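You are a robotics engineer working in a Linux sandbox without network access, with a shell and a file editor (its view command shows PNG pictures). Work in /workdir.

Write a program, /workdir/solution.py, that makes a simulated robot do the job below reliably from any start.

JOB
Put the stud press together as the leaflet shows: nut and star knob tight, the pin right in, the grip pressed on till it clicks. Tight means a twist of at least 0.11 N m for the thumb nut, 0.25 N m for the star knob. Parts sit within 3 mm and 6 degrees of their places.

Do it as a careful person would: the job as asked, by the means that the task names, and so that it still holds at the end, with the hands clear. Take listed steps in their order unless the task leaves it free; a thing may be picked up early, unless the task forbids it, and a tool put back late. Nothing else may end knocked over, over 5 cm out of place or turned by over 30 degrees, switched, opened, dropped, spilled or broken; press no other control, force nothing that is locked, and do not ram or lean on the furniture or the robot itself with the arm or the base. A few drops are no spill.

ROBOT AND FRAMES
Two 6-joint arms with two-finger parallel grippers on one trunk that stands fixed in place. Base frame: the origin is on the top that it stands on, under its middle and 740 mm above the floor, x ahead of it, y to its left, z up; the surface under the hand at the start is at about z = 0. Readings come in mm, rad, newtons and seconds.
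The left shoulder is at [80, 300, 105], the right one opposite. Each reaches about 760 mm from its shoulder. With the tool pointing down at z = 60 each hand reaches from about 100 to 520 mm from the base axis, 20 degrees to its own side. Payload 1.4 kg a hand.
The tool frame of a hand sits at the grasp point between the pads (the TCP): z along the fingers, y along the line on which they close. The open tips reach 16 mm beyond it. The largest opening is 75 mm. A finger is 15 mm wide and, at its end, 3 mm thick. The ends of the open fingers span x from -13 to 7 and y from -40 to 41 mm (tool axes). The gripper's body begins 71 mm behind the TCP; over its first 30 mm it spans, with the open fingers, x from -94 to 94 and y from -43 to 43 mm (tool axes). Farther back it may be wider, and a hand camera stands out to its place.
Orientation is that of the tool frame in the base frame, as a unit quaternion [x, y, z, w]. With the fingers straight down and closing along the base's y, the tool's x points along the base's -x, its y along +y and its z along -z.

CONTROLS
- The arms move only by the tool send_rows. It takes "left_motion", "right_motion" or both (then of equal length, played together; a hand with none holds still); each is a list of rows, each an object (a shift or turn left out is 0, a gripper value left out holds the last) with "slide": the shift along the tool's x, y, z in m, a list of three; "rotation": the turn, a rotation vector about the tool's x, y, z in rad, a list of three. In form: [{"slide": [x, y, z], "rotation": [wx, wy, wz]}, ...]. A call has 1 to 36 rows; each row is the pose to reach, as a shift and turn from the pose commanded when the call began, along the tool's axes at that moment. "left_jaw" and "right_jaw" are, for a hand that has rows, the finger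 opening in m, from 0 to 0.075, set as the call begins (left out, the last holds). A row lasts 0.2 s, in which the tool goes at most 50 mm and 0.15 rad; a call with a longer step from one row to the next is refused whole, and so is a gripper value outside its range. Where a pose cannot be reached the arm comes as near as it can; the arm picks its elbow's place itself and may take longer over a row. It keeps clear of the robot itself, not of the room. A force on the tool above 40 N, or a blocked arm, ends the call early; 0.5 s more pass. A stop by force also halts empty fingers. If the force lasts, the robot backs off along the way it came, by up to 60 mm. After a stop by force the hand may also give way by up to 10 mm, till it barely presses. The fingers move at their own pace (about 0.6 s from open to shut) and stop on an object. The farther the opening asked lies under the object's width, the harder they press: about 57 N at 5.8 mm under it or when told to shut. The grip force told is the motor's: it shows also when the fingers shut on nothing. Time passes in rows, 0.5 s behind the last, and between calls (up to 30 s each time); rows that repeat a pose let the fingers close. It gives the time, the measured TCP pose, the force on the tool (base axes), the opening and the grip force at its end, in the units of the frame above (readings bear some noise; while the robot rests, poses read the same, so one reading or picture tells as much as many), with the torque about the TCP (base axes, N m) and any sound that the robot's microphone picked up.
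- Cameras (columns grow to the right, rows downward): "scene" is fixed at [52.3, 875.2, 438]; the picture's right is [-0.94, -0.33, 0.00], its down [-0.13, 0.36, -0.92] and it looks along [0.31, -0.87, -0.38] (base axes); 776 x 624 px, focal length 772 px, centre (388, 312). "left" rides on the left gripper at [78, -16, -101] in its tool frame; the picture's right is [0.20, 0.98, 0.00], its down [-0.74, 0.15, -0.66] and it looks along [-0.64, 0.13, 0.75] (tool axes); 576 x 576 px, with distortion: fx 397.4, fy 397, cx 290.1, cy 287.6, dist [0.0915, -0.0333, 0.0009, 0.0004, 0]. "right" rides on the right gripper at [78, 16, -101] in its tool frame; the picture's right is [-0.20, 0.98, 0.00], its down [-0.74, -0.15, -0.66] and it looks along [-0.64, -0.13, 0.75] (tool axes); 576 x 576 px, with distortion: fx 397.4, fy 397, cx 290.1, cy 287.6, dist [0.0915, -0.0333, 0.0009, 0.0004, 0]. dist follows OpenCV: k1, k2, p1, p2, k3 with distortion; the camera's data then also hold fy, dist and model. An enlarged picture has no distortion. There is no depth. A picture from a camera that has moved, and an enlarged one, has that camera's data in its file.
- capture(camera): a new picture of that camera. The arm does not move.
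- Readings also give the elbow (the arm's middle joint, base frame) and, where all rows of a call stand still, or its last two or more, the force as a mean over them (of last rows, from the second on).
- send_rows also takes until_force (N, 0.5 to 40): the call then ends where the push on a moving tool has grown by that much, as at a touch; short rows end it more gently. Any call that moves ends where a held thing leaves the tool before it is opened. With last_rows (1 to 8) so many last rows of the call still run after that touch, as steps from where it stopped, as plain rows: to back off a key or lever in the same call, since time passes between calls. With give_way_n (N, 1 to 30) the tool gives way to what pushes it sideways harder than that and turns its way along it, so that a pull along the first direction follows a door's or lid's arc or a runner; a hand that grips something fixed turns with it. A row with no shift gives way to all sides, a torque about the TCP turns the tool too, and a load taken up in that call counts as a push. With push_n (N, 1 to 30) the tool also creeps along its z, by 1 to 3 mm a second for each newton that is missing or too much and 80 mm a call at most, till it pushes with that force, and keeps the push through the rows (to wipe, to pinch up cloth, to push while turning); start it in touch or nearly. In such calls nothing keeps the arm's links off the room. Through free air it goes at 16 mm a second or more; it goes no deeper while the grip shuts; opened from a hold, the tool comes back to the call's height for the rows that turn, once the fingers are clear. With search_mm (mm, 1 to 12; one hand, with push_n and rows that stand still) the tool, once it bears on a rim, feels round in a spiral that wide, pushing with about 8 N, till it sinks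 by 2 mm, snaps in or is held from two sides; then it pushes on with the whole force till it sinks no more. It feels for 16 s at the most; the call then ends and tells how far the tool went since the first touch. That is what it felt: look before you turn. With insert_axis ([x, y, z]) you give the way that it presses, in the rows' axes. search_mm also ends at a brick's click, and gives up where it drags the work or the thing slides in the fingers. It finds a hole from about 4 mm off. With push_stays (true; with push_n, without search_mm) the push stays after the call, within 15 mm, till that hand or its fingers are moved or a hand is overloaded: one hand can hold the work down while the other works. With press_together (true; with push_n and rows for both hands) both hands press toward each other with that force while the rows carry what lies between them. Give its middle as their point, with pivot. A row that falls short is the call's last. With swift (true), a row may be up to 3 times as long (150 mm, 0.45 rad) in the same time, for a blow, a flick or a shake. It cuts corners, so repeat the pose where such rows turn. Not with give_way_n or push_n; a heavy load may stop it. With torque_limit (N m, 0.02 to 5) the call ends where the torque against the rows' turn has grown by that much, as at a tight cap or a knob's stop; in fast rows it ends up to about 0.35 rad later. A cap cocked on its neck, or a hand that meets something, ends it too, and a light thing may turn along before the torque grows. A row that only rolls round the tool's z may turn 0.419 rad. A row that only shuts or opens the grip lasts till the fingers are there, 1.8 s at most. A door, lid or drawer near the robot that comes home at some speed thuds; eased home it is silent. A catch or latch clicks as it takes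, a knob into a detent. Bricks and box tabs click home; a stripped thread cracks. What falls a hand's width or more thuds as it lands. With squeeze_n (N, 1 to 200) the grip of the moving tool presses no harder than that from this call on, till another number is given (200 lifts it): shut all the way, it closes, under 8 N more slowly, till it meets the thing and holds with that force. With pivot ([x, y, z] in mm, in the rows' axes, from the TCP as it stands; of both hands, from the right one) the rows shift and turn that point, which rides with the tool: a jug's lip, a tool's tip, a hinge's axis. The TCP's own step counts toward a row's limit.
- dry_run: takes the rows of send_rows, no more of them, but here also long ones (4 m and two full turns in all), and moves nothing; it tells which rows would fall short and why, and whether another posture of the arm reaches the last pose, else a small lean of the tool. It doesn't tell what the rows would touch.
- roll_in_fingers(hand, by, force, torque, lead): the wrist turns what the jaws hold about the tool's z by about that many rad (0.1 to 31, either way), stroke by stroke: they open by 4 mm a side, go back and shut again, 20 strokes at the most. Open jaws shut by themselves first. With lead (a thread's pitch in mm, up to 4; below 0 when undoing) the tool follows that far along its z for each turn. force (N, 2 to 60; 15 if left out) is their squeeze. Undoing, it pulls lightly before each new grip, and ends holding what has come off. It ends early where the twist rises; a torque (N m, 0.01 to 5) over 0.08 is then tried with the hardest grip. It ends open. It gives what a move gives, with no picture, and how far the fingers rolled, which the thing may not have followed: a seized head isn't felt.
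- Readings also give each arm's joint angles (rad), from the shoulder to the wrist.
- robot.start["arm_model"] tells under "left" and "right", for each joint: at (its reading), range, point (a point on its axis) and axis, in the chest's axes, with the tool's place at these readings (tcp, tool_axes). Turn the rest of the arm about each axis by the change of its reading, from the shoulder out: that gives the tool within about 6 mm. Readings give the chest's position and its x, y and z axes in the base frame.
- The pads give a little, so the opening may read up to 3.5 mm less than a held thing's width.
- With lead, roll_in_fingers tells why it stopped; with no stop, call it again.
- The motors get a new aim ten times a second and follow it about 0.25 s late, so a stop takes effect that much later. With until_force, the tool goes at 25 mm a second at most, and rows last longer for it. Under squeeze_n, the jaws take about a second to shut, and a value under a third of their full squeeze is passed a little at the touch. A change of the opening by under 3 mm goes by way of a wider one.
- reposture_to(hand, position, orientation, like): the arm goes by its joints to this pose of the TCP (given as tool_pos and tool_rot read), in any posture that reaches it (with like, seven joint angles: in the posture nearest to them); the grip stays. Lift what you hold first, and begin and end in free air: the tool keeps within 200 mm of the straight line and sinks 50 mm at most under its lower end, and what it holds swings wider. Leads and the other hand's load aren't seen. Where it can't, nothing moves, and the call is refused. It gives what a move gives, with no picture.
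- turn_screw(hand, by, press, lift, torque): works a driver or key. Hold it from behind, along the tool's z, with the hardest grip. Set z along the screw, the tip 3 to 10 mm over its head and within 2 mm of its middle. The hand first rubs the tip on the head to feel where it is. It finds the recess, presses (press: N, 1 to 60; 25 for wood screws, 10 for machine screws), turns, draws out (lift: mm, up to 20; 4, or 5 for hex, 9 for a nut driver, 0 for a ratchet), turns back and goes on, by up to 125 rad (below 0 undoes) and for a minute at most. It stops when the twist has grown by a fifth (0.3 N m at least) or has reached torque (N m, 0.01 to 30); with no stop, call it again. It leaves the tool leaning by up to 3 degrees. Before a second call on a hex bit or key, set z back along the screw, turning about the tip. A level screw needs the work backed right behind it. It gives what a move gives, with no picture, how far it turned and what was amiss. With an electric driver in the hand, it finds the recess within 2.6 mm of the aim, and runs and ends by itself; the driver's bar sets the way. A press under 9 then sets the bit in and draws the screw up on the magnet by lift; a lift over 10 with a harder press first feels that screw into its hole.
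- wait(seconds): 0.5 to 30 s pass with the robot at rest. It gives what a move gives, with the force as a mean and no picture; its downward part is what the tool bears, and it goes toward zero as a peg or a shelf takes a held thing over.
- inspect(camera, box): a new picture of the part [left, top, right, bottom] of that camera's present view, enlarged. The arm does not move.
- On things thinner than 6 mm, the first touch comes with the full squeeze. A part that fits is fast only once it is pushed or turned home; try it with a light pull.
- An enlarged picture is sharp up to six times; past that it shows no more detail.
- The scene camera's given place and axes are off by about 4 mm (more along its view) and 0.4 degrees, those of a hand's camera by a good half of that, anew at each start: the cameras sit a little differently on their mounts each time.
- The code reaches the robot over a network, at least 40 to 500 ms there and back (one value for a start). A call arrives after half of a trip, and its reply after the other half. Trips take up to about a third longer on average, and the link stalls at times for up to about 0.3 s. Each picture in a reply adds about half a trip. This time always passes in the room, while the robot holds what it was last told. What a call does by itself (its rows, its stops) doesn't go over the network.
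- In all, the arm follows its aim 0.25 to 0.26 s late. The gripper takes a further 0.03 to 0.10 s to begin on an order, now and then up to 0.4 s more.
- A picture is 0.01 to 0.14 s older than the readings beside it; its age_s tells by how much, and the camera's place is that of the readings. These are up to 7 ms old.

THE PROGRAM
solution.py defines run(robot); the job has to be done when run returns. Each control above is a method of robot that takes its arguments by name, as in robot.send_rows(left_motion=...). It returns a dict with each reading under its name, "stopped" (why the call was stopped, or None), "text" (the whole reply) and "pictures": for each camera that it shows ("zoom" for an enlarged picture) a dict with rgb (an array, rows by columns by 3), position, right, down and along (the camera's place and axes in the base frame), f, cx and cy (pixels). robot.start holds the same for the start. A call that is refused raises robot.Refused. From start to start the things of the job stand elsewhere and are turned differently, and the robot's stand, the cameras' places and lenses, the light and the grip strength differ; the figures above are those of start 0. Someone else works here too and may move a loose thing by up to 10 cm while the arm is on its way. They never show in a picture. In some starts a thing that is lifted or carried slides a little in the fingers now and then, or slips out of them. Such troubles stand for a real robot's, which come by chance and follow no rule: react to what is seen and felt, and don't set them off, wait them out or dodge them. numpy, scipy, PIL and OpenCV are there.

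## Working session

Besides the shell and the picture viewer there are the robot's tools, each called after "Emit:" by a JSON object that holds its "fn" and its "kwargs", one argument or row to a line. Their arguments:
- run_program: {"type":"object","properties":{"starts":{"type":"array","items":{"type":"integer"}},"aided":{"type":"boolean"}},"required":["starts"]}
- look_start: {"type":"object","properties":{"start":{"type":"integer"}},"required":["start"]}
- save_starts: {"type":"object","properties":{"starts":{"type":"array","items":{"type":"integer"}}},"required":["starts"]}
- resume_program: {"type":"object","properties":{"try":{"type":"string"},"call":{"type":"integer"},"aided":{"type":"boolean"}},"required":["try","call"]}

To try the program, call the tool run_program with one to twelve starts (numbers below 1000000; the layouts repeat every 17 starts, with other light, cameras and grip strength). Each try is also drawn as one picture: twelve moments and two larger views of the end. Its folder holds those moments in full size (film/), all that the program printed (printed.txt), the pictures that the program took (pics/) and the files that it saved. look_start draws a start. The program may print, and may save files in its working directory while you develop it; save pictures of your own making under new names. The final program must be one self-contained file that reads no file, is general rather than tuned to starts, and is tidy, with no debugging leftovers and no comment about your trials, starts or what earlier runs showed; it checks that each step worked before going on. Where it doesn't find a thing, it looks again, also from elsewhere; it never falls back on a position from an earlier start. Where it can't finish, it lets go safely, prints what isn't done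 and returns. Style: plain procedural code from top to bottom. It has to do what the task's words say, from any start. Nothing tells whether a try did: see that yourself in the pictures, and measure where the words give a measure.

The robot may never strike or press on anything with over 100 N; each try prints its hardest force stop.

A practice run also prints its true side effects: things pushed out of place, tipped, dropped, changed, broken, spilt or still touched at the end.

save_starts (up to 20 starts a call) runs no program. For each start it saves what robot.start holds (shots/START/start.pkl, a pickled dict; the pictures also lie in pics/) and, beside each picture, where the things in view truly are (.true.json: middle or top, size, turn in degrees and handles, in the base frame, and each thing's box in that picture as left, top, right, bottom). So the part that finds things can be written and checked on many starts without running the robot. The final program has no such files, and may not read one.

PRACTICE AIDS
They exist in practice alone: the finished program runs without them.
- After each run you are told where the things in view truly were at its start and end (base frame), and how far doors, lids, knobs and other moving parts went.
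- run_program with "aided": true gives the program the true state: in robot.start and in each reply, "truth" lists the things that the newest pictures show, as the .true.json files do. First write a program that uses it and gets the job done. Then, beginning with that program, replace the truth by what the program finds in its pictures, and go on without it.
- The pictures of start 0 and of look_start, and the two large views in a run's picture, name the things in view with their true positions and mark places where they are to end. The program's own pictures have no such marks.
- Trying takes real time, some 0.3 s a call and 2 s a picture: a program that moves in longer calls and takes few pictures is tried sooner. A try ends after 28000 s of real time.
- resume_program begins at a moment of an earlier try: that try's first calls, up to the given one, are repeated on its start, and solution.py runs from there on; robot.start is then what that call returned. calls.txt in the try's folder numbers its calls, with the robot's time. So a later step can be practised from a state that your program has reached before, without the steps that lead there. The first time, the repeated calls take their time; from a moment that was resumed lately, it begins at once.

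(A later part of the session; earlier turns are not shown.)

View /workdir/w/m.png

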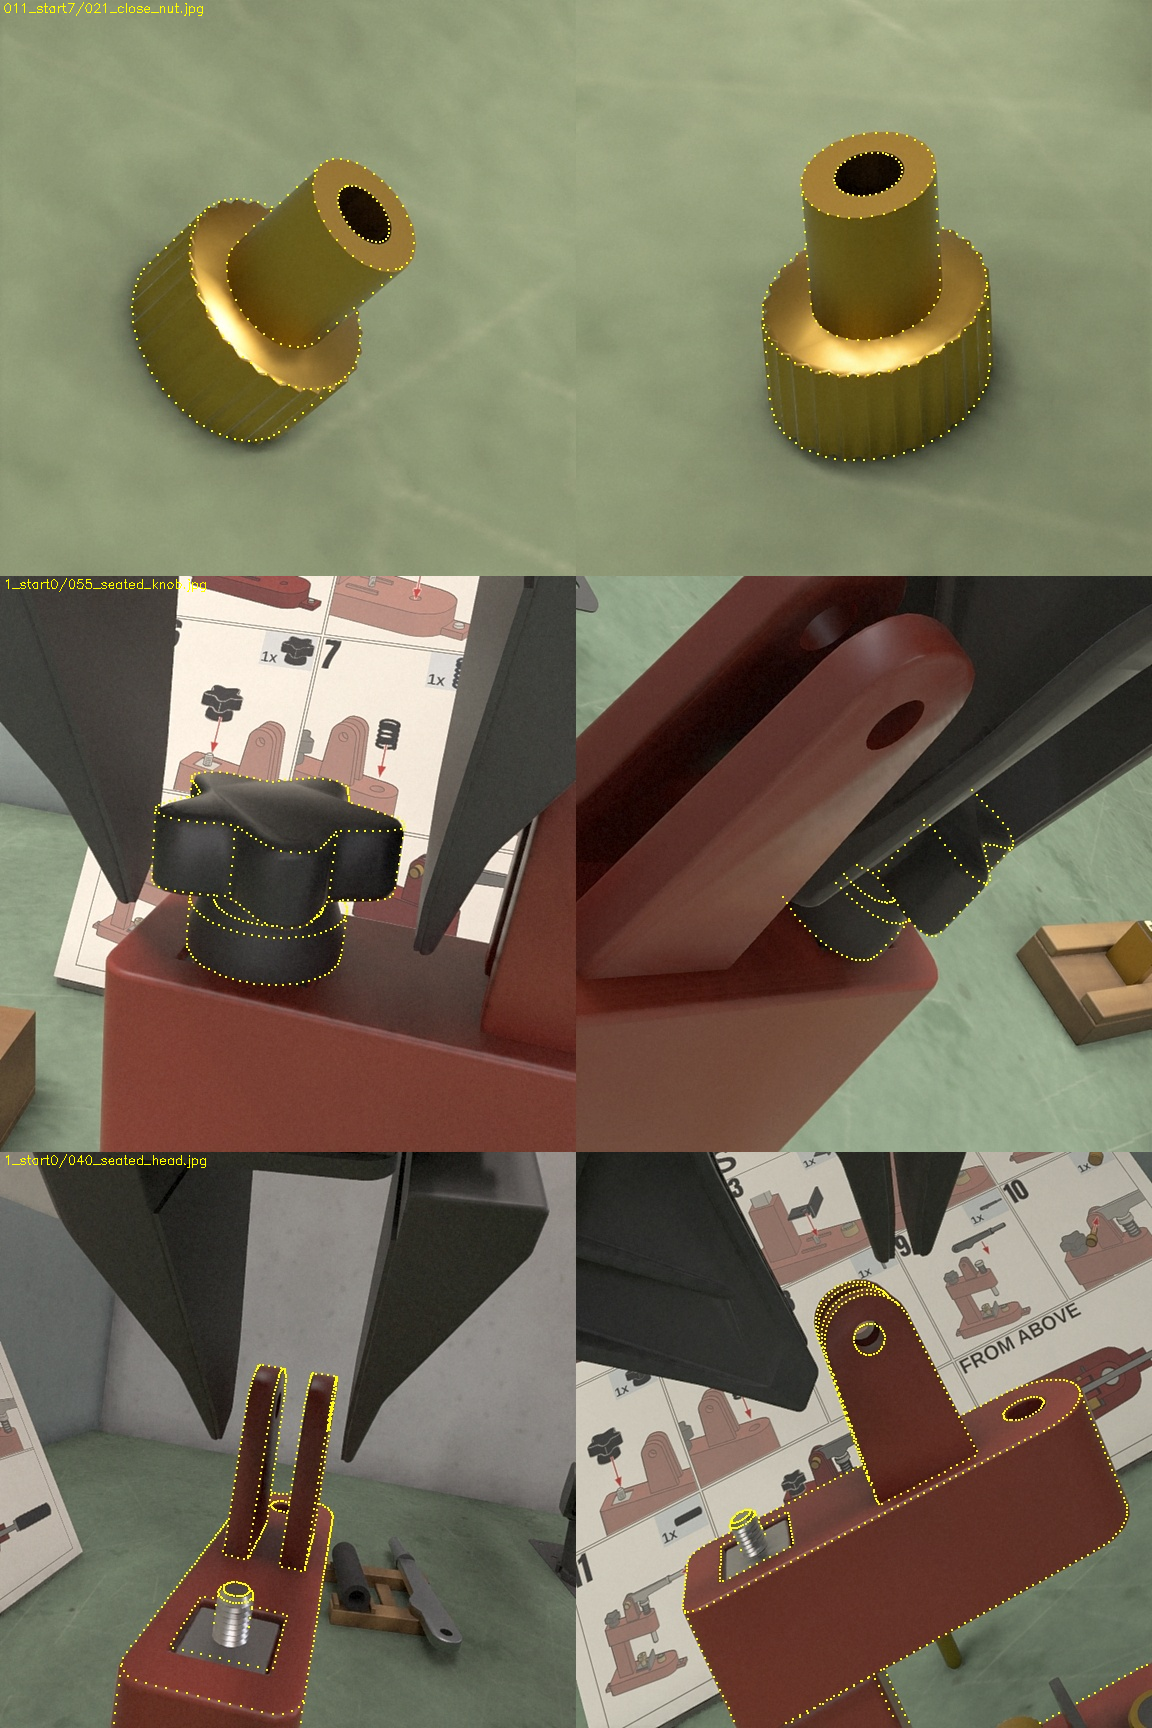

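```bash
cd /workdir && wc -l src/*.py w/devlog.py && cat build.py && cat src/01*.py src/02*.py
```

```text
    89 src/01_geometry.py
   132 src/02_arm.py
   115 src/03_motion.py
   199 src/04_pictures.py
   124 src/05_shapes.py
   153 src/06_parts.py
   138 src/07_fitting.py
   148 src/08_travel.py
   216 src/09_finding.py
   161 src/10_looking.py
   174 src/11_planning.py
   155 src/12_handling.py
   277 src/13_assembling.py
    52 src/14_job.py
    63 w/devlog.py
  2196 total
"""python build.py [dev|final] [extra files...]: joins src/*.py into solution.py (and w/lib.py for offline use)."""
import glob,sys,re
mode=sys.argv[1] if len(sys.argv)>1 else 'lib'
text='\n\n'.join(open(f).read() for f in sorted(glob.glob('/workdir/src/*.py')))
dev=text+'\n\n'+open('/workdir/w/devlog.py').read()
open('/workdir/w/lib.py','w').write(dev)
if mode=='dev':
    open('/workdir/solution.py','w').write(dev+''.join('\n\n'+open(f).read() for f in sys.argv[2:]))
if mode=='final':
    open('/workdir/solution.py','w').write(''.join(l for l in text.splitlines(True) if '#DEV' not in l))
"""Puts the stud press together.

The arms first calibrate themselves against the bench's pattern. Every part is then found by fitting its
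shape to the hand cameras' pictures, picked up, measured again in the fingers, fitted and checked.
Lengths are in mm, angles in rad, poses are 4 x 4 matrices.
"""
from types import SimpleNamespace as Record

import cv2
import numpy as np
from scipy import ndimage
from scipy.linalg import block_diag
from scipy.sparse.csgraph import dijkstra
from scipy.spatial import ConvexHull, cKDTree
from scipy.spatial.distance import cdist
from scipy.spatial.transform import Rotation

HANDS = ("left", "right")
OTHER = {"left": "right", "right": "left"}
SIDE = {"left": 1.0, "right": -1.0}
X, Y, Z = np.eye(3)
DEG = np.pi / 180
RANDOM = np.random.default_rng(0)


class Trouble(Exception):
    """Something did not go as planned; the step is then begun anew."""


# ---------------------------------------------------------------- geometry

def norm(v):
    return np.sqrt(np.sum(np.square(v), axis=-1))


def unit(v):
    return np.asarray(v, float) / np.maximum(norm(v), 1e-12)[..., None]


def rot(vector):
    """Rotation matrices from rotation vectors."""
    return Rotation.from_rotvec(np.reshape(vector, (-1, 3))).as_matrix().reshape(*np.shape(vector), 3)


def rotvec(matrix):
    return Rotation.from_matrix(matrix[..., :3, :3]).as_rotvec()


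def pose(place=(0, 0, 0), axes=np.eye(3)):
    place, axes = np.asarray(place, float), np.asarray(axes, float)
    result = np.zeros(np.broadcast_shapes(place.shape[:-1], axes.shape[:-2]) + (4, 4))
    result[..., :3, :3], result[..., :3, 3], result[..., 3, 3] = axes, place, 1
    return result


def turn(axis, angle):
    """Poses that turn about an axis through the origin."""
    return pose(axes=rot(np.multiply.outer(angle, axis)))


def inverse(frame):
    axes = np.swapaxes(frame[..., :3, :3], -1, -2)
    return pose(-(axes @ frame[..., :3, 3:])[..., 0], axes)


def apply(frame, points):
    """Points of a frame (or of many frames) in its parent's axes."""
    points = np.asarray(points, float)
    if points.ndim == 1:
        return frame[..., :3, :3] @ points + frame[..., :3, 3]
    return points @ np.swapaxes(frame[..., :3, :3], -1, -2) + frame[..., None, :3, 3]


def shifted(frame, shift):
    return pose(shift) @ frame


def nudged(frame, step):
    """The frame shifted by step[:3] and turned about its own origin by step[3:], in its parent's axes."""
    return pose(frame[..., :3, 3] + step[..., :3], rot(step[..., 3:]) @ frame[..., :3, :3])


def difference(goal, frame):
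    """The step that nudges the frame to the goal."""
    return np.concatenate([(goal - frame)[..., :3, 3], rotvec(goal @ inverse(frame))], axis=-1)


def angle_between(a, b):
    return np.arccos(np.clip(np.sum(unit(a) * unit(b), axis=-1), -1, 1))
# ---------------------------------------------------------------- the arms' geometry

SHOULDER_OUT, SHOULDER_UP, UPPER_ARM, FOREARM, WRIST_LINK = 20.0, 105.0, 264.0, 252.3, 74.1
WRIST_TO_TCP = np.array([44.05, 0.0, 166.2])
JOINT_LOW = np.array([-2.4, -1.536, 0.12, -1.295, -1.45, -2.059])
JOINT_HIGH = np.array([2.4, 2.059, 2.814, 1.776, 1.45, 2.059])
PARK = np.array([0, -0.7, 1.66, 1.54, 0, 0])
PLAY = np.array([0.11, 0.06, 0.1, 0.11, 0.09, 0.0]) * DEG
STIFFNESS = np.array([75, 75, 75, 9.7, 10, 9.7])

# An arm's errors: shift and turn of its foot, joint offsets, shift and turn of its camera, sag per N m.
FOOT, OFFSETS, MOUNT, SAG = slice(0, 6), slice(6, 12), slice(12, 18), slice(18, 22)
ERROR_USUAL = np.r_[0, 0, 0, 0, -1.0, np.zeros(13), 0.05, 0.07, 0.23, 0.87] * DEG
ERROR_SPREAD = np.r_[10, 10, 3, np.array([0.3, 0.5, 0.5, 0.3, 1, 1, 3, 3, 3]) * DEG,
                     1.5, 1.5, 2.0, np.array([0.2, 0.2, 0.2, 0.015, 0.02, 0.05, 0.1]) * DEG]


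def chain(joints):
    """Tool pose and the points shoulder, elbow, wrist, wrist centre, in the frame of the arm's foot."""
    joints = np.asarray(joints, float)
    pitch = np.cumsum(joints[..., 1:4], axis=-1)
    links = np.array([UPPER_ARM, FOREARM, WRIST_LINK])
    zero = np.zeros(joints.shape[:-1] + (1,))
    out = SHOULDER_OUT + np.concatenate([zero, np.cumsum(links * np.sin(pitch), axis=-1)], axis=-1)
    up = SHOULDER_UP + np.concatenate([zero, np.cumsum(links * np.cos(pitch), axis=-1)], axis=-1)
    points = np.stack([out * np.cos(joints[..., :1]), out * np.sin(joints[..., :1]), up], axis=-1)
    axes = (rot(joints[..., :1] * Z) @ rot(pitch[..., 2:] * Y)
            @ rot(joints[..., 4:5] * X) @ rot(joints[..., 5:] * Z))
    return pose(points[..., 3, :] + axes @ WRIST_TO_TCP, axes), points


def wrapped(angle):
    return (angle + np.pi) % (2 * np.pi) - np.pi


def unchain(tool):
    """Joint angles for tool poses in the frame of the arm's foot; out of reach, the elbow comes out straight."""
    axes = tool[..., :3, :3]
    centre = tool[..., :3, 3] - axes @ WRIST_TO_TCP
    turret = np.arctan2(centre[..., 1], centre[..., 0])
    local = rot(-turret[..., None] * Z) @ axes
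    pitch = np.arctan2(local[..., 0, 2], local[..., 2, 2])
    sway = -np.arcsin(np.clip(local[..., 1, 2], -1, 1))
    roll = np.arctan2(local[..., 1, 0], local[..., 1, 1])
    out = np.hypot(centre[..., 0], centre[..., 1]) - SHOULDER_OUT - WRIST_LINK * np.sin(pitch)
    up = centre[..., 2] - SHOULDER_UP - WRIST_LINK * np.cos(pitch)
    elbow = np.arccos(np.clip((out ** 2 + up ** 2 - UPPER_ARM ** 2 - FOREARM ** 2) / (2 * UPPER_ARM * FOREARM), -1, 1))
    shoulder = np.arctan2(out, up) - np.arctan2(FOREARM * np.sin(elbow), UPPER_ARM + FOREARM * np.cos(elbow))
    return np.stack([turret, shoulder, elbow, wrapped(pitch - shoulder - elbow), sway, roll], axis=-1)


def joint_errors(errors, joints):
    """How far the joints truly stand from their readings: their offsets, and play and sag under the arm's weight."""
    upright = np.array(joints, float)
    upright[..., 0] = 0
    tool, points = chain(upright)
    hand = apply(tool, [-44.0, 0.0, -100.0])
    shoulder, elbow, wrist, centre = np.moveaxis(points[..., 0], -1, 0)
    at_wrist = 0.8 * (centre - wrist) + 0.7 * (hand[..., 0] - wrist)
    at_elbow = at_wrist + 2.0 * (wrist - elbow)
    at_shoulder = at_elbow + 3.2 * (elbow - shoulder)
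    sideways = -0.7 * hand[..., 1] * np.cos(upright[..., 1:4].sum(axis=-1))
    result = np.zeros_like(upright) + errors[OFFSETS]
    load = 9.8e-3 * np.stack([at_shoulder, at_elbow, at_wrist, sideways], axis=-1)
    result[..., 1:5] += errors[SAG] * load + PLAY[1:5] * np.tanh(load / [0.6, 0.3, 0.05, 0.05])
    return result


def true_chain(arm, joints, errors=None):
    """Where the tool and the arm's joints truly are at these joint readings."""
    errors = arm.errors if errors is None else errors
    foot = nudged(arm.foot, errors[FOOT])
    tool, points = chain(joints + joint_errors(errors, joints))
    return foot @ tool, apply(foot, points)


def joints_for(arm, tool):
    """The joint readings at which the tool truly has these poses."""
    joints = unchain(inverse(nudged(arm.foot, arm.errors[FOOT])) @ tool)
    return joints - joint_errors(arm.errors, joints - joint_errors(arm.errors, joints))


def joint_room(joints):
    """How far the joint nearest to one of its ends is from it."""
    return np.minimum(joints - JOINT_LOW, JOINT_HIGH - joints).min(axis=-1)


def yielding(joints, point, force):
    """How far the soft joints trail their command while the hand exerts a force at a point of the tool's frame."""
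    places = apply(chain(joints[..., None, :] + 1e-3 * np.eye(7, 6, -1))[0], point)
    return (places[..., 1:, :] - places[..., :1, :]) @ force / STIFFNESS


def camera_pose(arm, joints, errors=None):
    errors = arm.errors if errors is None else errors
    return true_chain(arm, joints, errors)[0] @ nudged(arm.mount, errors[MOUNT])


def told_tool(reply, hand):
    return pose(reply[hand + "_tool_pos"], Rotation.from_quat(reply[hand + "_tool_rot"]).as_matrix())


def told_camera(picture):
    axes = np.array([picture["right"], picture["down"], picture["along"]]).T
    return pose(picture["position"], Rotation.from_matrix(axes).as_matrix())


def new_arm(start, hand):
    """An arm: aim is the pose that it was last told, meant the joint readings that this was to bring about."""
    foot = pose(np.r_[start["arm_model"][hand]["point"][0][:2], 0])
    joints = unchain(inverse(foot) @ told_tool(start, hand))
    mount = inverse(told_tool(start, hand)) @ told_camera(start["pictures"][hand])
    return Record(name=hand, foot=foot, mount=mount, errors=ERROR_USUAL.copy(), joints=joints, motors=joints,
                  aim=told_tool(start, hand), meant=joints, trim=np.zeros(6), run_up=None,
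                  tool=None, force=np.zeros(3), torque=np.zeros(3), gap=75.0,
                  holds=None, grasp=None, width=0.0, stays=False, booked=[], reserved=[], came=[PARK])


def take_readings(cell, reply):
    """Notes what a reply tells of both arms. The turret trails its motor by its play."""
    for arm in cell.arms.values():
        arm.motors = unchain(inverse(arm.foot) @ told_tool(reply, arm.name))
        turret = np.clip(arm.joints[0], arm.motors[0] - PLAY[0], arm.motors[0] + PLAY[0])
        arm.joints = np.r_[turret, arm.motors[1:]]
        arm.tool = true_chain(arm, arm.joints)[0]
        arm.force = np.array(reply.get(arm.name + "_mean force", reply[arm.name + "_ft_force"]))
        arm.torque = np.array(reply[arm.name + "_torque"])
        arm.gap = reply[arm.name + "_finger_gap"]
        arm.squeeze = reply[arm.name + "_grip_force"]  #DEV
        if arm.holds:
            arm.holds.pose = arm.tool @ arm.grasp
    return reply
```

```bash
cd /workdir && cat src/03*.py
```

```text
# ---------------------------------------------------------------- moving

RUN_UP = np.array([0.6, 1.0, 1.0, 0.8, 0.7, 0.7]) * DEG


def told_pose(arm, joints):
    """The tool pose that the robot reads, and is to be told, at these joint readings."""
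    return arm.foot @ chain(joints)[0]


def send(cell, arm, aims, jaw=None, **options):
    """Rows through these told poses, in as many calls as it takes. A stop or a lost part is trouble."""
    if jaw is not None:
        options[arm.name + "_jaw"] = float(np.clip(jaw, 0, 75)) / 1000
    for first in range(0, len(aims), 36):
        steps = inverse(arm.aim) @ np.array(aims[first:first + 36])
        rows = [{"slide": (step[:3, 3] / 1000).tolist(), "rotation": rotvec(step).tolist()} for step in steps]
        reply = take_readings(cell, cell.robot.send_rows(**{arm.name + "_motion": rows}, **options))
        arm.aim = np.array(aims[first + len(rows) - 1])
        cell.clicked |= "click" in reply["text"]
        if reply["stopped"] or "out of reach" in reply["text"]:
            log('STOP', arm.name, reply["stopped"], arm.force, reply["text"][-200:])  #DEV
            arm.aim, arm.meant, arm.trim = told_tool(reply, arm.name), arm.joints, np.zeros(6)
        record(arm)  #DEV
        for each in cell.arms.values():
            if each.holds and each.gap < 0.1 * each.width:
                lost, each.holds, each.stays = each.holds, None, False
                lost.pose = None
                raise Trouble(f"the {lost.name} slipped out of the fingers")
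        if reply["stopped"] or "leant on" in reply["text"]:
            raise Trouble(f"the {arm.name} arm met something: {reply['stopped']}")


def line(start, goal, pace):
    """Poses along the straight way, so many mm a row at the most."""
    step = difference(goal, start)
    count = int(max(norm(step[:3]) / pace, norm(step[3:]) / min(0.12, pace / 60))) + 1
    return nudged(start, np.outer(np.arange(1, count + 1) / count, step))


def trace(cell, arm, joints, push=np.zeros(3), **options):
    """Goes through these joint readings, a row each, bearing the load and pushing with it or with the fingertips."""
    lead = arm.trim + yielding(joints, arm.grasp[:3, 3] if arm.holds else 12 * Z, push)
    if arm.holds:
        lead += yielding(joints, apply(arm.grasp, arm.holds.shape.middle), arm.holds.weight * Z)
    aims, arm.meant = told_pose(arm, np.clip(joints + lead, JOINT_LOW, JOINT_HIGH)), joints[-1]
    send(cell, arm, [*line(arm.aim, aims[0], 6.0), *aims[1:], aims[-1], aims[-1]], **options)


def recentre(arm):
    """In free air an empty hand's command lies where the tool is read to be; mends the bookkeeping where it has drifted."""
    off = difference(told_pose(arm, arm.motors), arm.aim)
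    share = np.repeat([1 if norm(off[:3]) > 4 else 0.2, 1 if norm(off[3:]) > 1.5 * DEG else 0.15], 3)
    arm.aim = nudged(arm.aim, off * share)


def swing(cell, arm, goal, **options):
    """Takes all joints to these readings together, starting and ending gently."""
    joints, arm.trim = np.linspace(arm.joints, goal, 400), np.zeros(6)
    way = told_pose(arm, joints)
    strides, pace = inverse(way[:-1]) @ way[1:], 25.0 if arm.holds else 38.0
    effort = np.r_[0, np.cumsum(np.maximum(norm(strides[:, :3, 3]) / pace, norm(rotvec(strides)) / 0.12))]
    count = int(effort[-1]) + 3
    speed = np.minimum(1, np.minimum(np.arange(1, count + 1), np.arange(count, 0, -1)) / 3)
    marks = np.searchsorted(effort, np.cumsum(speed)[:-1] / speed.sum() * effort[-1])
    trace(cell, arm, joints[[*marks, -1, -1]], **options)
    if not arm.holds and norm(arm.force) < 6:
        recentre(arm)


def slide(cell, arm, goal, pace=6.0, **options):
    """Goes straight to a true tool pose."""
    trace(cell, arm, joints_for(arm, line(true_chain(arm, arm.meant)[0], goal, pace)), **options)


def run_up(arm, goal, way):
    """Rows of joint offsets that come in along the way with every joint in motion, so that friction and play repeat."""
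    here = joints_for(arm, goal)
    rate = joints_for(arm, shifted(goal, way)) - here
    extra = np.sign(rate) * np.maximum(RUN_UP - abs(10 * rate), 0)
    dip = max(((goal - true_chain(arm, here + extra)[0]) @ arm.grasp)[:3, 3] @ way, 0)
    far = rate * (10 + dip)
    return np.array([far, far, far + extra, far + extra, *np.outer([10, 7.5, 5, 2.5, 0], rate)])


def settle(cell, arm, goal, within, tries=4):
    """Goes to a true tool pose in free air, and takes out what the soft joints leave at the TCP or a held part's tip."""
    tip = arm.grasp if arm.holds else np.eye(4)
    for _ in range(tries):
        slide(cell, arm, goal)
        miss = difference(goal @ tip, arm.tool @ tip)
        log('    settle', miss[:3], miss[3:] / DEG)  #DEV
        if norm(miss[:3]) < within and norm(miss[3:]) < (0.5 + within) * DEG:
            break
        correct(arm, goal, 0.8)


def correct(arm, goal, share):
    """Lets the command lead by a share of what the tool misses a pose by. Friction alone never calls for much."""
    arm.trim = arm.trim + share * (joints_for(arm, goal) - arm.joints)
    if np.any(abs(arm.trim) > [0.04, 0.05, 0.05, 0.12, 0.12, 0.12]):
        arm.trim = np.zeros(6)
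        raise Trouble(f"something is in the {arm.name} hand's way")


def jaws(cell, arm, opening, squeeze=200.0):
    """Sets the fingers and waits till they are there."""
    send(cell, arm, [arm.aim] * (6 if opening == 0 else 3), opening, squeeze_n=float(squeeze))


def let_go(cell, arm, gap):
    """Takes the strain off the hand and opens the fingers."""
    arm.holds, arm.stays, arm.trim = None, False, np.zeros(6)
    trace(cell, arm, arm.motors[None])
    jaws(cell, arm, gap)
```

```bash
cd /workdir && cat src/04*.py src/05*.py
```

```text
# ---------------------------------------------------------------- pictures

def project(view, points):
    """Pixel positions (column, row) of points."""
    local = (points - view.pose[:3, 3]) @ view.pose[:3, :3]
    depth = np.maximum(local[..., 2], 1.0)
    x, y = local[..., 0] / depth, local[..., 1] / depth
    if view.dist is not None:
        k1, k2, p1, p2 = view.dist[:4]
        r2 = np.minimum(x * x + y * y, 1.5)
        gain = 1 + r2 * (k1 + k2 * r2)
        x, y = (x * gain + 2 * p1 * x * y + p2 * (r2 + 2 * x * x),
                y * gain + 2 * p2 * x * y + p1 * (r2 + 2 * y * y))
    return np.stack([x, y], axis=-1) * view.focal + view.centre


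def sight_lines(view, pixels):
    """Directions, in the camera's axes, in which pixels look."""
    flat = (np.asarray(pixels, float).reshape(-1, 2) - view.centre) / view.focal
    if view.dist is not None:
        flat = cv2.undistortPoints(flat[:, None], np.eye(3), view.dist)[:, 0]
    return np.c_[flat, np.ones(len(flat))]


def meet_level(camera, lines, height=0.0):
    """Where sight lines meet a level plane."""
    ways = (camera[..., :3, :3] @ lines[..., None])[..., 0]
    return camera[..., :3, 3] + ways * ((height - camera[..., 2, 3]) / ways[..., 2])[..., None]


def sample(image, pixels, outside=0.0):
    """The image's values at pixel positions, given in rows and columns of positions."""
    return cv2.remap(image, pixels.astype(np.float32), None, cv2.INTER_LINEAR,
                     borderMode=cv2.BORDER_CONSTANT, borderValue=(outside,) * 3)


def new_view(picture, camera):
    dist = picture.get("dist")
    return Record(camera=camera, rgb=np.ascontiguousarray(picture["rgb"], np.uint8), pose=told_camera(picture),
                  focal=np.array([picture["f"], picture.get("fy", picture["f"])]),
                  centre=np.array([picture["cx"], picture["cy"]]) - 0.5,
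                  dist=None if dist is None else np.array(dist, float), joints=None, gap=None,
                  screens=[], shades=None, colours=None)


def hand_view(arm, picture):
    """A hand camera's picture with the camera's true pose."""
    view = new_view(picture, arm.name)
    motors = unchain(inverse(arm.foot) @ view.pose @ inverse(arm.mount))
    view.joints, view.gap = arm.joints + 0.7 * (motors - arm.motors), arm.gap
    view.pose = camera_pose(arm, view.joints)
    return view


def tints(rgb, blur):
    """Log red over green, log blue over green and log brightness of each pixel."""
    logs = np.log(cv2.GaussianBlur(rgb.astype(np.float32), (0, 0), blur) + 4)
    return np.dstack([logs[..., 0] - logs[..., 1], logs[..., 2] - logs[..., 1], logs.mean(axis=2)])


def bench_tint(views):
    """The bench's tint in one camera: the commonest greenish one in its pictures."""
    found = np.concatenate([tints(view.rgb[::3, ::3], 1.0).reshape(-1, 3) for view in views])
    found = found[(found[:, 2] > 3.9) & (found[:, 0] < -0.03) & (found[:, 0] + found[:, 1] < -0.3), :2]
    tint = np.median(found, axis=0)
    for reach in (0.15, 0.08, 0.05):
        tint = found[norm(found - tint) < reach].mean(axis=0)
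    return tint


# ---------------------------------------------------------------- calibration against the bench's pattern

MAP_CORNER, MAP_SIZE = np.array([-60.0, -560.0]), np.array([760, 1120])


def bench_map(cell, view, scale):
    """The bench's pattern in a view as if seen from straight above, and where it is valid."""
    x, y = np.meshgrid(*[MAP_CORNER[i] + np.arange(0, MAP_SIZE[i], 4) + 2 - scale / 2 for i in (0, 1)])
    ground = np.dstack([x, y, np.zeros_like(x)])
    size = tuple(int(n) for n in MAP_SIZE // scale)
    pixels = cv2.resize(project(view, ground).astype(np.float32), size)
    steep = cv2.resize((norm(ground - view.pose[:3, 3]) < 2 * view.pose[2, 3]).astype(np.uint8), size)
    tint = tints(view.rgb, 1.5)
    bench = ((norm(tint[..., :2] - cell.bench[view.camera]) < 0.09) & (tint[..., 2] > 3.7)).astype(np.uint8)
    bench = cv2.erode(cv2.morphologyEx(bench, cv2.MORPH_CLOSE, np.ones((3, 3))), np.ones((11, 11)))
    valid = cv2.erode(sample(bench, pixels) * steep, np.ones((3, 3))).astype(np.float32)
    flat = sample(tints(view.rgb, 0.5 * scale)[..., 2], pixels) * valid
    fine, coarse = [cv2.GaussianBlur(flat, (0, 0), blur) / (cv2.GaussianBlur(valid, (0, 0), blur) + 1e-6)
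                    for blur in (0.7, 3.5)]
    return np.clip(fine - coarse, -0.05, 0.05) * valid, valid


def find_patch(patch, area):
    """How far from the area's middle the patch lies in it, or None."""
    scores = cv2.matchTemplate(area, patch, cv2.TM_CCOEFF_NORMED)
    _, best, _, (i, j) = cv2.minMaxLoc(scores)
    if best < 0.42 or min(i, j) < 1 or max(i, j) > len(scores) - 2:
        return None
    before, after = np.array([scores[j, i - 1], scores[j - 1, i]]), np.array([scores[j, i + 1], scores[j + 1, i]])
    return np.array([i, j]) - len(scores) // 2 + 0.5 * (before - after) / np.minimum(before + after - 2 * best, -1e-6)


def shared_spots(cell, views, scale, reach):
    """Spots of the bench that several views show: for each sighting its spot, its view and its sight line."""
    half, step = 14, 24 // scale
    maps, cover = [], []
    for view in views:
        pattern, valid = bench_map(cell, view, scale)
        maps.append(pattern)
        cover.append(cv2.blur(valid, (2 * half, 2 * half))[::step, ::step].copy())
    cover, rim = np.array(cover), half + reach
    eyes = np.array([view.pose[:3, 3] for view in views])
    sightings = []
    for spot, (j, i) in enumerate(np.argwhere((cover > 0.8).sum(axis=0) > 1)):
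        x, y = i * step, j * step
        if min(x, y, maps[0].shape[1] - x, maps[0].shape[0] - y) < rim:
            continue
        place = np.r_[MAP_CORNER + scale * np.array([x, y]), 0]
        first, *rest = sorted(np.flatnonzero(cover[:, j, i] > 0.8), key=lambda k: norm(eyes[k] - place))
        patch = maps[first][y - half:y + half, x - half:x + half]
        shifts = [(k, find_patch(patch, maps[k][y - rim:y + rim, x - rim:x + rim])) for k in rest]
        found = [(spot, k, *(place + scale * np.r_[shift, 0])) for k, shift in shifts if shift is not None]
        if found:
            sightings += [(spot, first, *place)] + found
    sightings = np.array(sightings).reshape(-1, 5)
    owners, lines = sightings[:, 1].astype(int), np.zeros((len(sightings), 3))
    for k in np.unique(owners):
        lines[owners == k] = sight_lines(views[k], project(views[k], sightings[owners == k, 2:]))
    return np.unique(sightings[:, 0], return_inverse=True)[1], owners, lines


def view_poses(cell, views, errors):
    poses = np.zeros((len(views), 4, 4))
    for hand, own in zip(HANDS, errors.reshape(2, -1)):
        mine = [k for k, view in enumerate(views) if view.camera == hand]
        poses[mine] = camera_pose(cell.arms[hand], np.array([views[k].joints for k in mine]), own)
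    return poses


def pull_on_views(poses, places, sightings, slack):
    """The normal equations for nudging the views, the spots' places solved out, and each sighting's miss in pixels."""
    spots, owners, lines = sightings
    ways, axes = places[spots] - poses[owners, :3, 3], np.swapaxes(poses[owners, :3, :3], 1, 2)
    local = (axes @ ways[..., None])[..., 0]
    flat = local[:, :2] / local[:, 2:]
    miss = 400 * (flat - lines[:, :2])
    gain = 1 / (1 + (norm(miss) / slack) ** 2) / (0.2 + slack)
    slope = (axes[:, :2] - flat[..., None] * axes[:, 2:]) * (400 * gain / local[:, 2])[:, None, None]
    terms = np.concatenate([-slope, np.cross(slope, ways[:, None]), (gain[:, None] * miss)[..., None], slope[..., :2]], axis=2)
    products = np.swapaxes(terms, 1, 2) @ terms
    by_view, by_spot = np.zeros((len(poses), 9, 9)), np.zeros((len(places), 9, 9))
    np.add.at(by_view, owners, products)
    np.add.at(by_spot, spots, products)
    whiten = np.linalg.cholesky(np.linalg.inv(by_spot[:, 7:, 7:] + 1e-9 * np.eye(2)))
    coupling = np.zeros((len(poses), 6, len(places), 2))
    coupling[owners, :, spots] = products[:, :6, 7:] @ whiten[spots]
    coupling = coupling.reshape(6 * len(poses), -1)
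    return (block_diag(*by_view[:, :6, :6]) - coupling @ coupling.T,
            coupling @ (by_spot[:, 6:7, 7:] @ whiten).ravel() - by_view[:, :6, 6].ravel(), norm(miss))


def fit_errors(cell, views, sightings, slacks):
    """Fits both arms' errors so that all sightings of a spot meet. Gives the share of them that then do."""
    spots, owners, lines = sightings
    usual, spread = np.tile(ERROR_USUAL, 2), np.tile(ERROR_SPREAD, 2)
    state = (np.concatenate([cell.arms[hand].errors for hand in HANDS]) - usual) / spread
    noise, noise_spread = np.zeros((len(views), 6)), np.repeat([0.25, 0.06 * DEG], 3)
    weights = np.full(len(spots), 1e-6)
    weights[np.unique(spots, return_index=True)[1]] = 1
    for slack in slacks:
        exact = view_poses(cell, views, usual + spread * state)
        poses = nudged(exact, noise * noise_spread)
        met = meet_level(poses[owners], lines)
        places = np.stack([np.bincount(spots, weights * met[:, i]) / np.bincount(spots, weights) for i in range(3)], axis=1)
        stiffness, pull, misses = pull_on_views(poses, places, sightings, slack)
        weights = 1 / (1 + (misses / slack) ** 2) ** 2
        slopes = [difference(view_poses(cell, views, usual + spread * (state + 1e-3 * step)), exact).ravel() * 1e3
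                  for step in np.eye(len(state))]
        slopes = np.r_[slopes, np.diag(np.tile(noise_spread, len(views)))]
        step = np.linalg.solve(slopes @ stiffness @ slopes.T + np.eye(len(slopes)), slopes @ pull - np.r_[state, noise.ravel()])
        state, noise = state + step[:len(state)], noise + step[len(state):].reshape(-1, 6)
    for hand, own in zip(HANDS, (usual + spread * state).reshape(2, -1)):
        cell.arms[hand].errors = own
    for view, camera in zip(views, nudged(view_poses(cell, views, usual + spread * state), noise * noise_spread)):
        view.pose = camera
    log('calib', len(spots), np.median(misses), np.mean(misses < 1), noise.std(), abs(state).max(), abs(state).argmax())  #DEV
    return np.mean(misses < 1)


def calibrate(cell, views):
    """Finds the arms' errors, coarsely first. Tells whether the views then agree."""
    for hand in HANDS:
        cell.bench[hand] = bench_tint([view for view in views if view.camera == hand])
    for scale, reach, slacks in ((2, 28, (40, 25, 15, 10, 6, 4, 3, 2)), (2, 10, (6, 3, 2, 1)), (1, 4, (1.5, 0.7, 0.4))):
        sightings = shared_spots(cell, views, scale, reach)
        if len(sightings[0]) < 100:
            return False
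        meeting = fit_errors(cell, views, sightings, slacks)
    return meeting > 0.7 and len(sightings[0]) > 20 * len(views)
# ---------------------------------------------------------------- shapes, made of convex solids

def arc(centre, radius, first=0.0, last=360.0, count=36):
    angles = np.linspace(first, last, count + 1) * DEG
    return np.asarray(centre, float) + radius * np.c_[np.cos(angles), np.sin(angles)]


def prism(outline, low, high, axis=2):
    """Corners of an outline drawn out along an axis."""
    return np.concatenate([np.insert(np.asarray(outline, float), axis, level, axis=1) for level in (low, high)])


def box(xs, ys, zs):
    return np.array([(x, y, z) for x in xs for y in ys for z in zs], float)


def lathe(profile, centre=(0, 0), axis=2):
    """Corners of a turned solid, from (radius, level) pairs."""
    return np.concatenate([np.insert(arc(centre, radius)[:-1], axis, level, axis=1) for radius, level in profile])


def rim(outline, level, facing, axis=2):
    """A closed line on a face, such as a hole's rim, with the way that the face looks."""
    return np.insert(np.asarray(outline, float), axis, level, axis=1), facing * np.eye(3)[axis]


def new_solid(corners):
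    hull = ConvexHull(corners)
    middle = (corners.min(axis=0) + corners.max(axis=0)) / 2
    return Record(hull=hull, corners=corners[hull.vertices], planes=np.unique(hull.equations.round(4), axis=0),
                  middle=middle, radius=norm(corners - middle).max())


def distance_to(solids, points, reach=np.inf):
    """About how far points lie outside the solids (below zero: inside); beyond the reach it is not worked out."""
    result = np.full(points.shape[:-1], reach)
    for solid in solids:
        near = norm(points - solid.middle) < solid.radius + reach
        if near.any():
            depth = (points[near] @ solid.planes[:, :3].T + solid.planes[:, 3]).max(axis=-1)
            result[near] = np.minimum(result[near], depth)
    return result


def skin(solids, spacing):
    """Points spread evenly over the solids' outer faces."""
    faces = np.concatenate([solid.hull.points[solid.hull.simplices] for solid in solids])
    areas = norm(np.cross(faces[:, 1] - faces[:, 0], faces[:, 2] - faces[:, 0])) / 2
    faces = np.repeat(faces, np.ceil(5 * areas / spacing ** 2).astype(int), axis=0)
    points = np.sum(faces * RANDOM.dirichlet([0.7] * 3, len(faces))[..., None], axis=1)
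    points = points[np.unique(np.floor(points / spacing) @ [1, 1e3, 1e6], return_index=True)[1]]
    return points[distance_to(solids, points, 1.0) > -0.1]


def covering_balls(solids, slack):
    """Rows of centre and radius of balls that cover the solids and stand out by no more than slack(centres)."""
    outside = skin(solids, 2.0)
    outside = outside[RANDOM.random(len(outside)) < 6 / slack(outside) ** 2]
    centres = outside[RANDOM.integers(len(outside), size=4000)]
    centres = centres + RANDOM.normal(size=centres.shape) * (slack(centres) * RANDOM.uniform(0.3, 3, len(centres)))[:, None]
    depth = -distance_to(solids, centres)
    balls = np.c_[centres, depth + slack(centres)][depth > 0]
    covers, chosen = cdist(balls[:, :3], outside) < balls[:, 3:], []
    while covers.any():
        chosen.append(covers.sum(axis=1).argmax())
        covers = covers[:, ~covers[chosen[-1]]]
    return balls[chosen]


def edge_points(a, b, one, two, spacing):
    """Rows of: a point on an edge, the edge's direction, its two faces' normals, the length that it stands for."""
    lengths = norm(b - a)
    counts = np.ceil(lengths / spacing).astype(int)
    edge = np.repeat(np.arange(len(a)), counts)
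    share = (np.arange(len(edge)) - np.repeat(np.cumsum(counts) - counts, counts) + 0.5) / counts[edge]
    return np.c_[a[edge] + (b - a)[edge] * share[:, None], unit(b - a)[edge], one[edge], two[edge],
                 lengths[edge] / counts[edge]]


def new_shape(pieces, rims=(), spacing=1.5, slack=lambda centres: np.full(len(centres), 3.0), wire=None):
    """A shape with the points on its edges that a picture may show, points in, on and round it, and covering balls."""
    solids = [new_solid(np.asarray(piece, float)) for piece in pieces]
    edges = []
    for solid in solids:
        hull, normals = solid.hull, solid.hull.equations[:, :3]
        face, corner = np.nonzero(hull.neighbors > np.arange(len(normals))[:, None])
        bent = np.sum(normals[face] * normals[hull.neighbors[face, corner]], axis=1) < 0.9999
        face, corner = face[bent], corner[bent]
        ends = [hull.points[hull.simplices[face, (corner + k) % 3]] for k in (1, 2)]
        rows = edge_points(*ends, normals[face], normals[hull.neighbors[face, corner]], spacing)
        out = unit(rows[:, 6:9] + rows[:, 9:12])
        around = [rows[:, :3] + 0.25 * (out * np.cos(a) + np.cross(rows[:, 3:6], out) * np.sin(a))
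                  for a in (np.arange(24) + 0.5) * 15 * DEG]
        filled, own = [(distance_to(group, np.array(around), 1.0) < 0.005).sum(axis=0) for group in (solids, [solid])]
        edges.append(rows[(filled == own) | ((abs(filled - 12) > 1) & (filled < 22))])
    for points, normal in rims:
        normals = np.tile(normal, (len(points), 1))
        edges.append(edge_points(points, np.roll(points, -1, axis=0), normals, normals, spacing))
    edges = np.concatenate(edges)
    bend = np.sum(edges[:, 6:9] * edges[:, 9:12], axis=1)
    corners = np.concatenate([solid.corners for solid in solids])
    low, high = corners.min(axis=0), corners.max(axis=0)
    cloud = RANDOM.uniform(low - 7, high + 7, (12000, 3))
    depth = distance_to(solids, cloud)
    return Record(solids=solids, edges=edges, sharp=(bend < 0.8) | (bend > 0.99995), corners=corners,
                  bounds=box(*zip(low, high)), middle=cloud[depth < 0].mean(axis=0), radius=norm(high - low) / 2,
                  core=cloud[depth < -0.5][:250], halo=cloud[(depth > 2) & (depth < 7)][:350],
                  skin=skin(solids, spacing + 0.5), balls=covering_balls(solids, slack), wire=wire)


def hidden(solids, eye, points):
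    """Which points lie behind one of the solids, seen from the eye."""
    result = np.zeros(len(points), bool)
    lengths = norm(eye - points)
    ways = (eye - points) / lengths[:, None]
    for solid in solids:
        near = np.flatnonzero(~result & (norm(np.cross(solid.middle - points, ways)) < solid.radius))
        height = points[near] @ solid.planes[:, :3].T + solid.planes[:, 3] + 0.12
        climb = ways[near] @ solid.planes[:, :3].T
        crossing = -height / np.where(abs(climb) < 1e-9, 1e-9, climb)
        enters = np.where(climb <= -1e-9, crossing, 0).max(axis=1, initial=0)
        leaves = np.where(climb > -1e-9, crossing, np.inf).min(axis=1, initial=np.inf)
        result[near] = enters < np.minimum(leaves, lengths[near])
    return result
```

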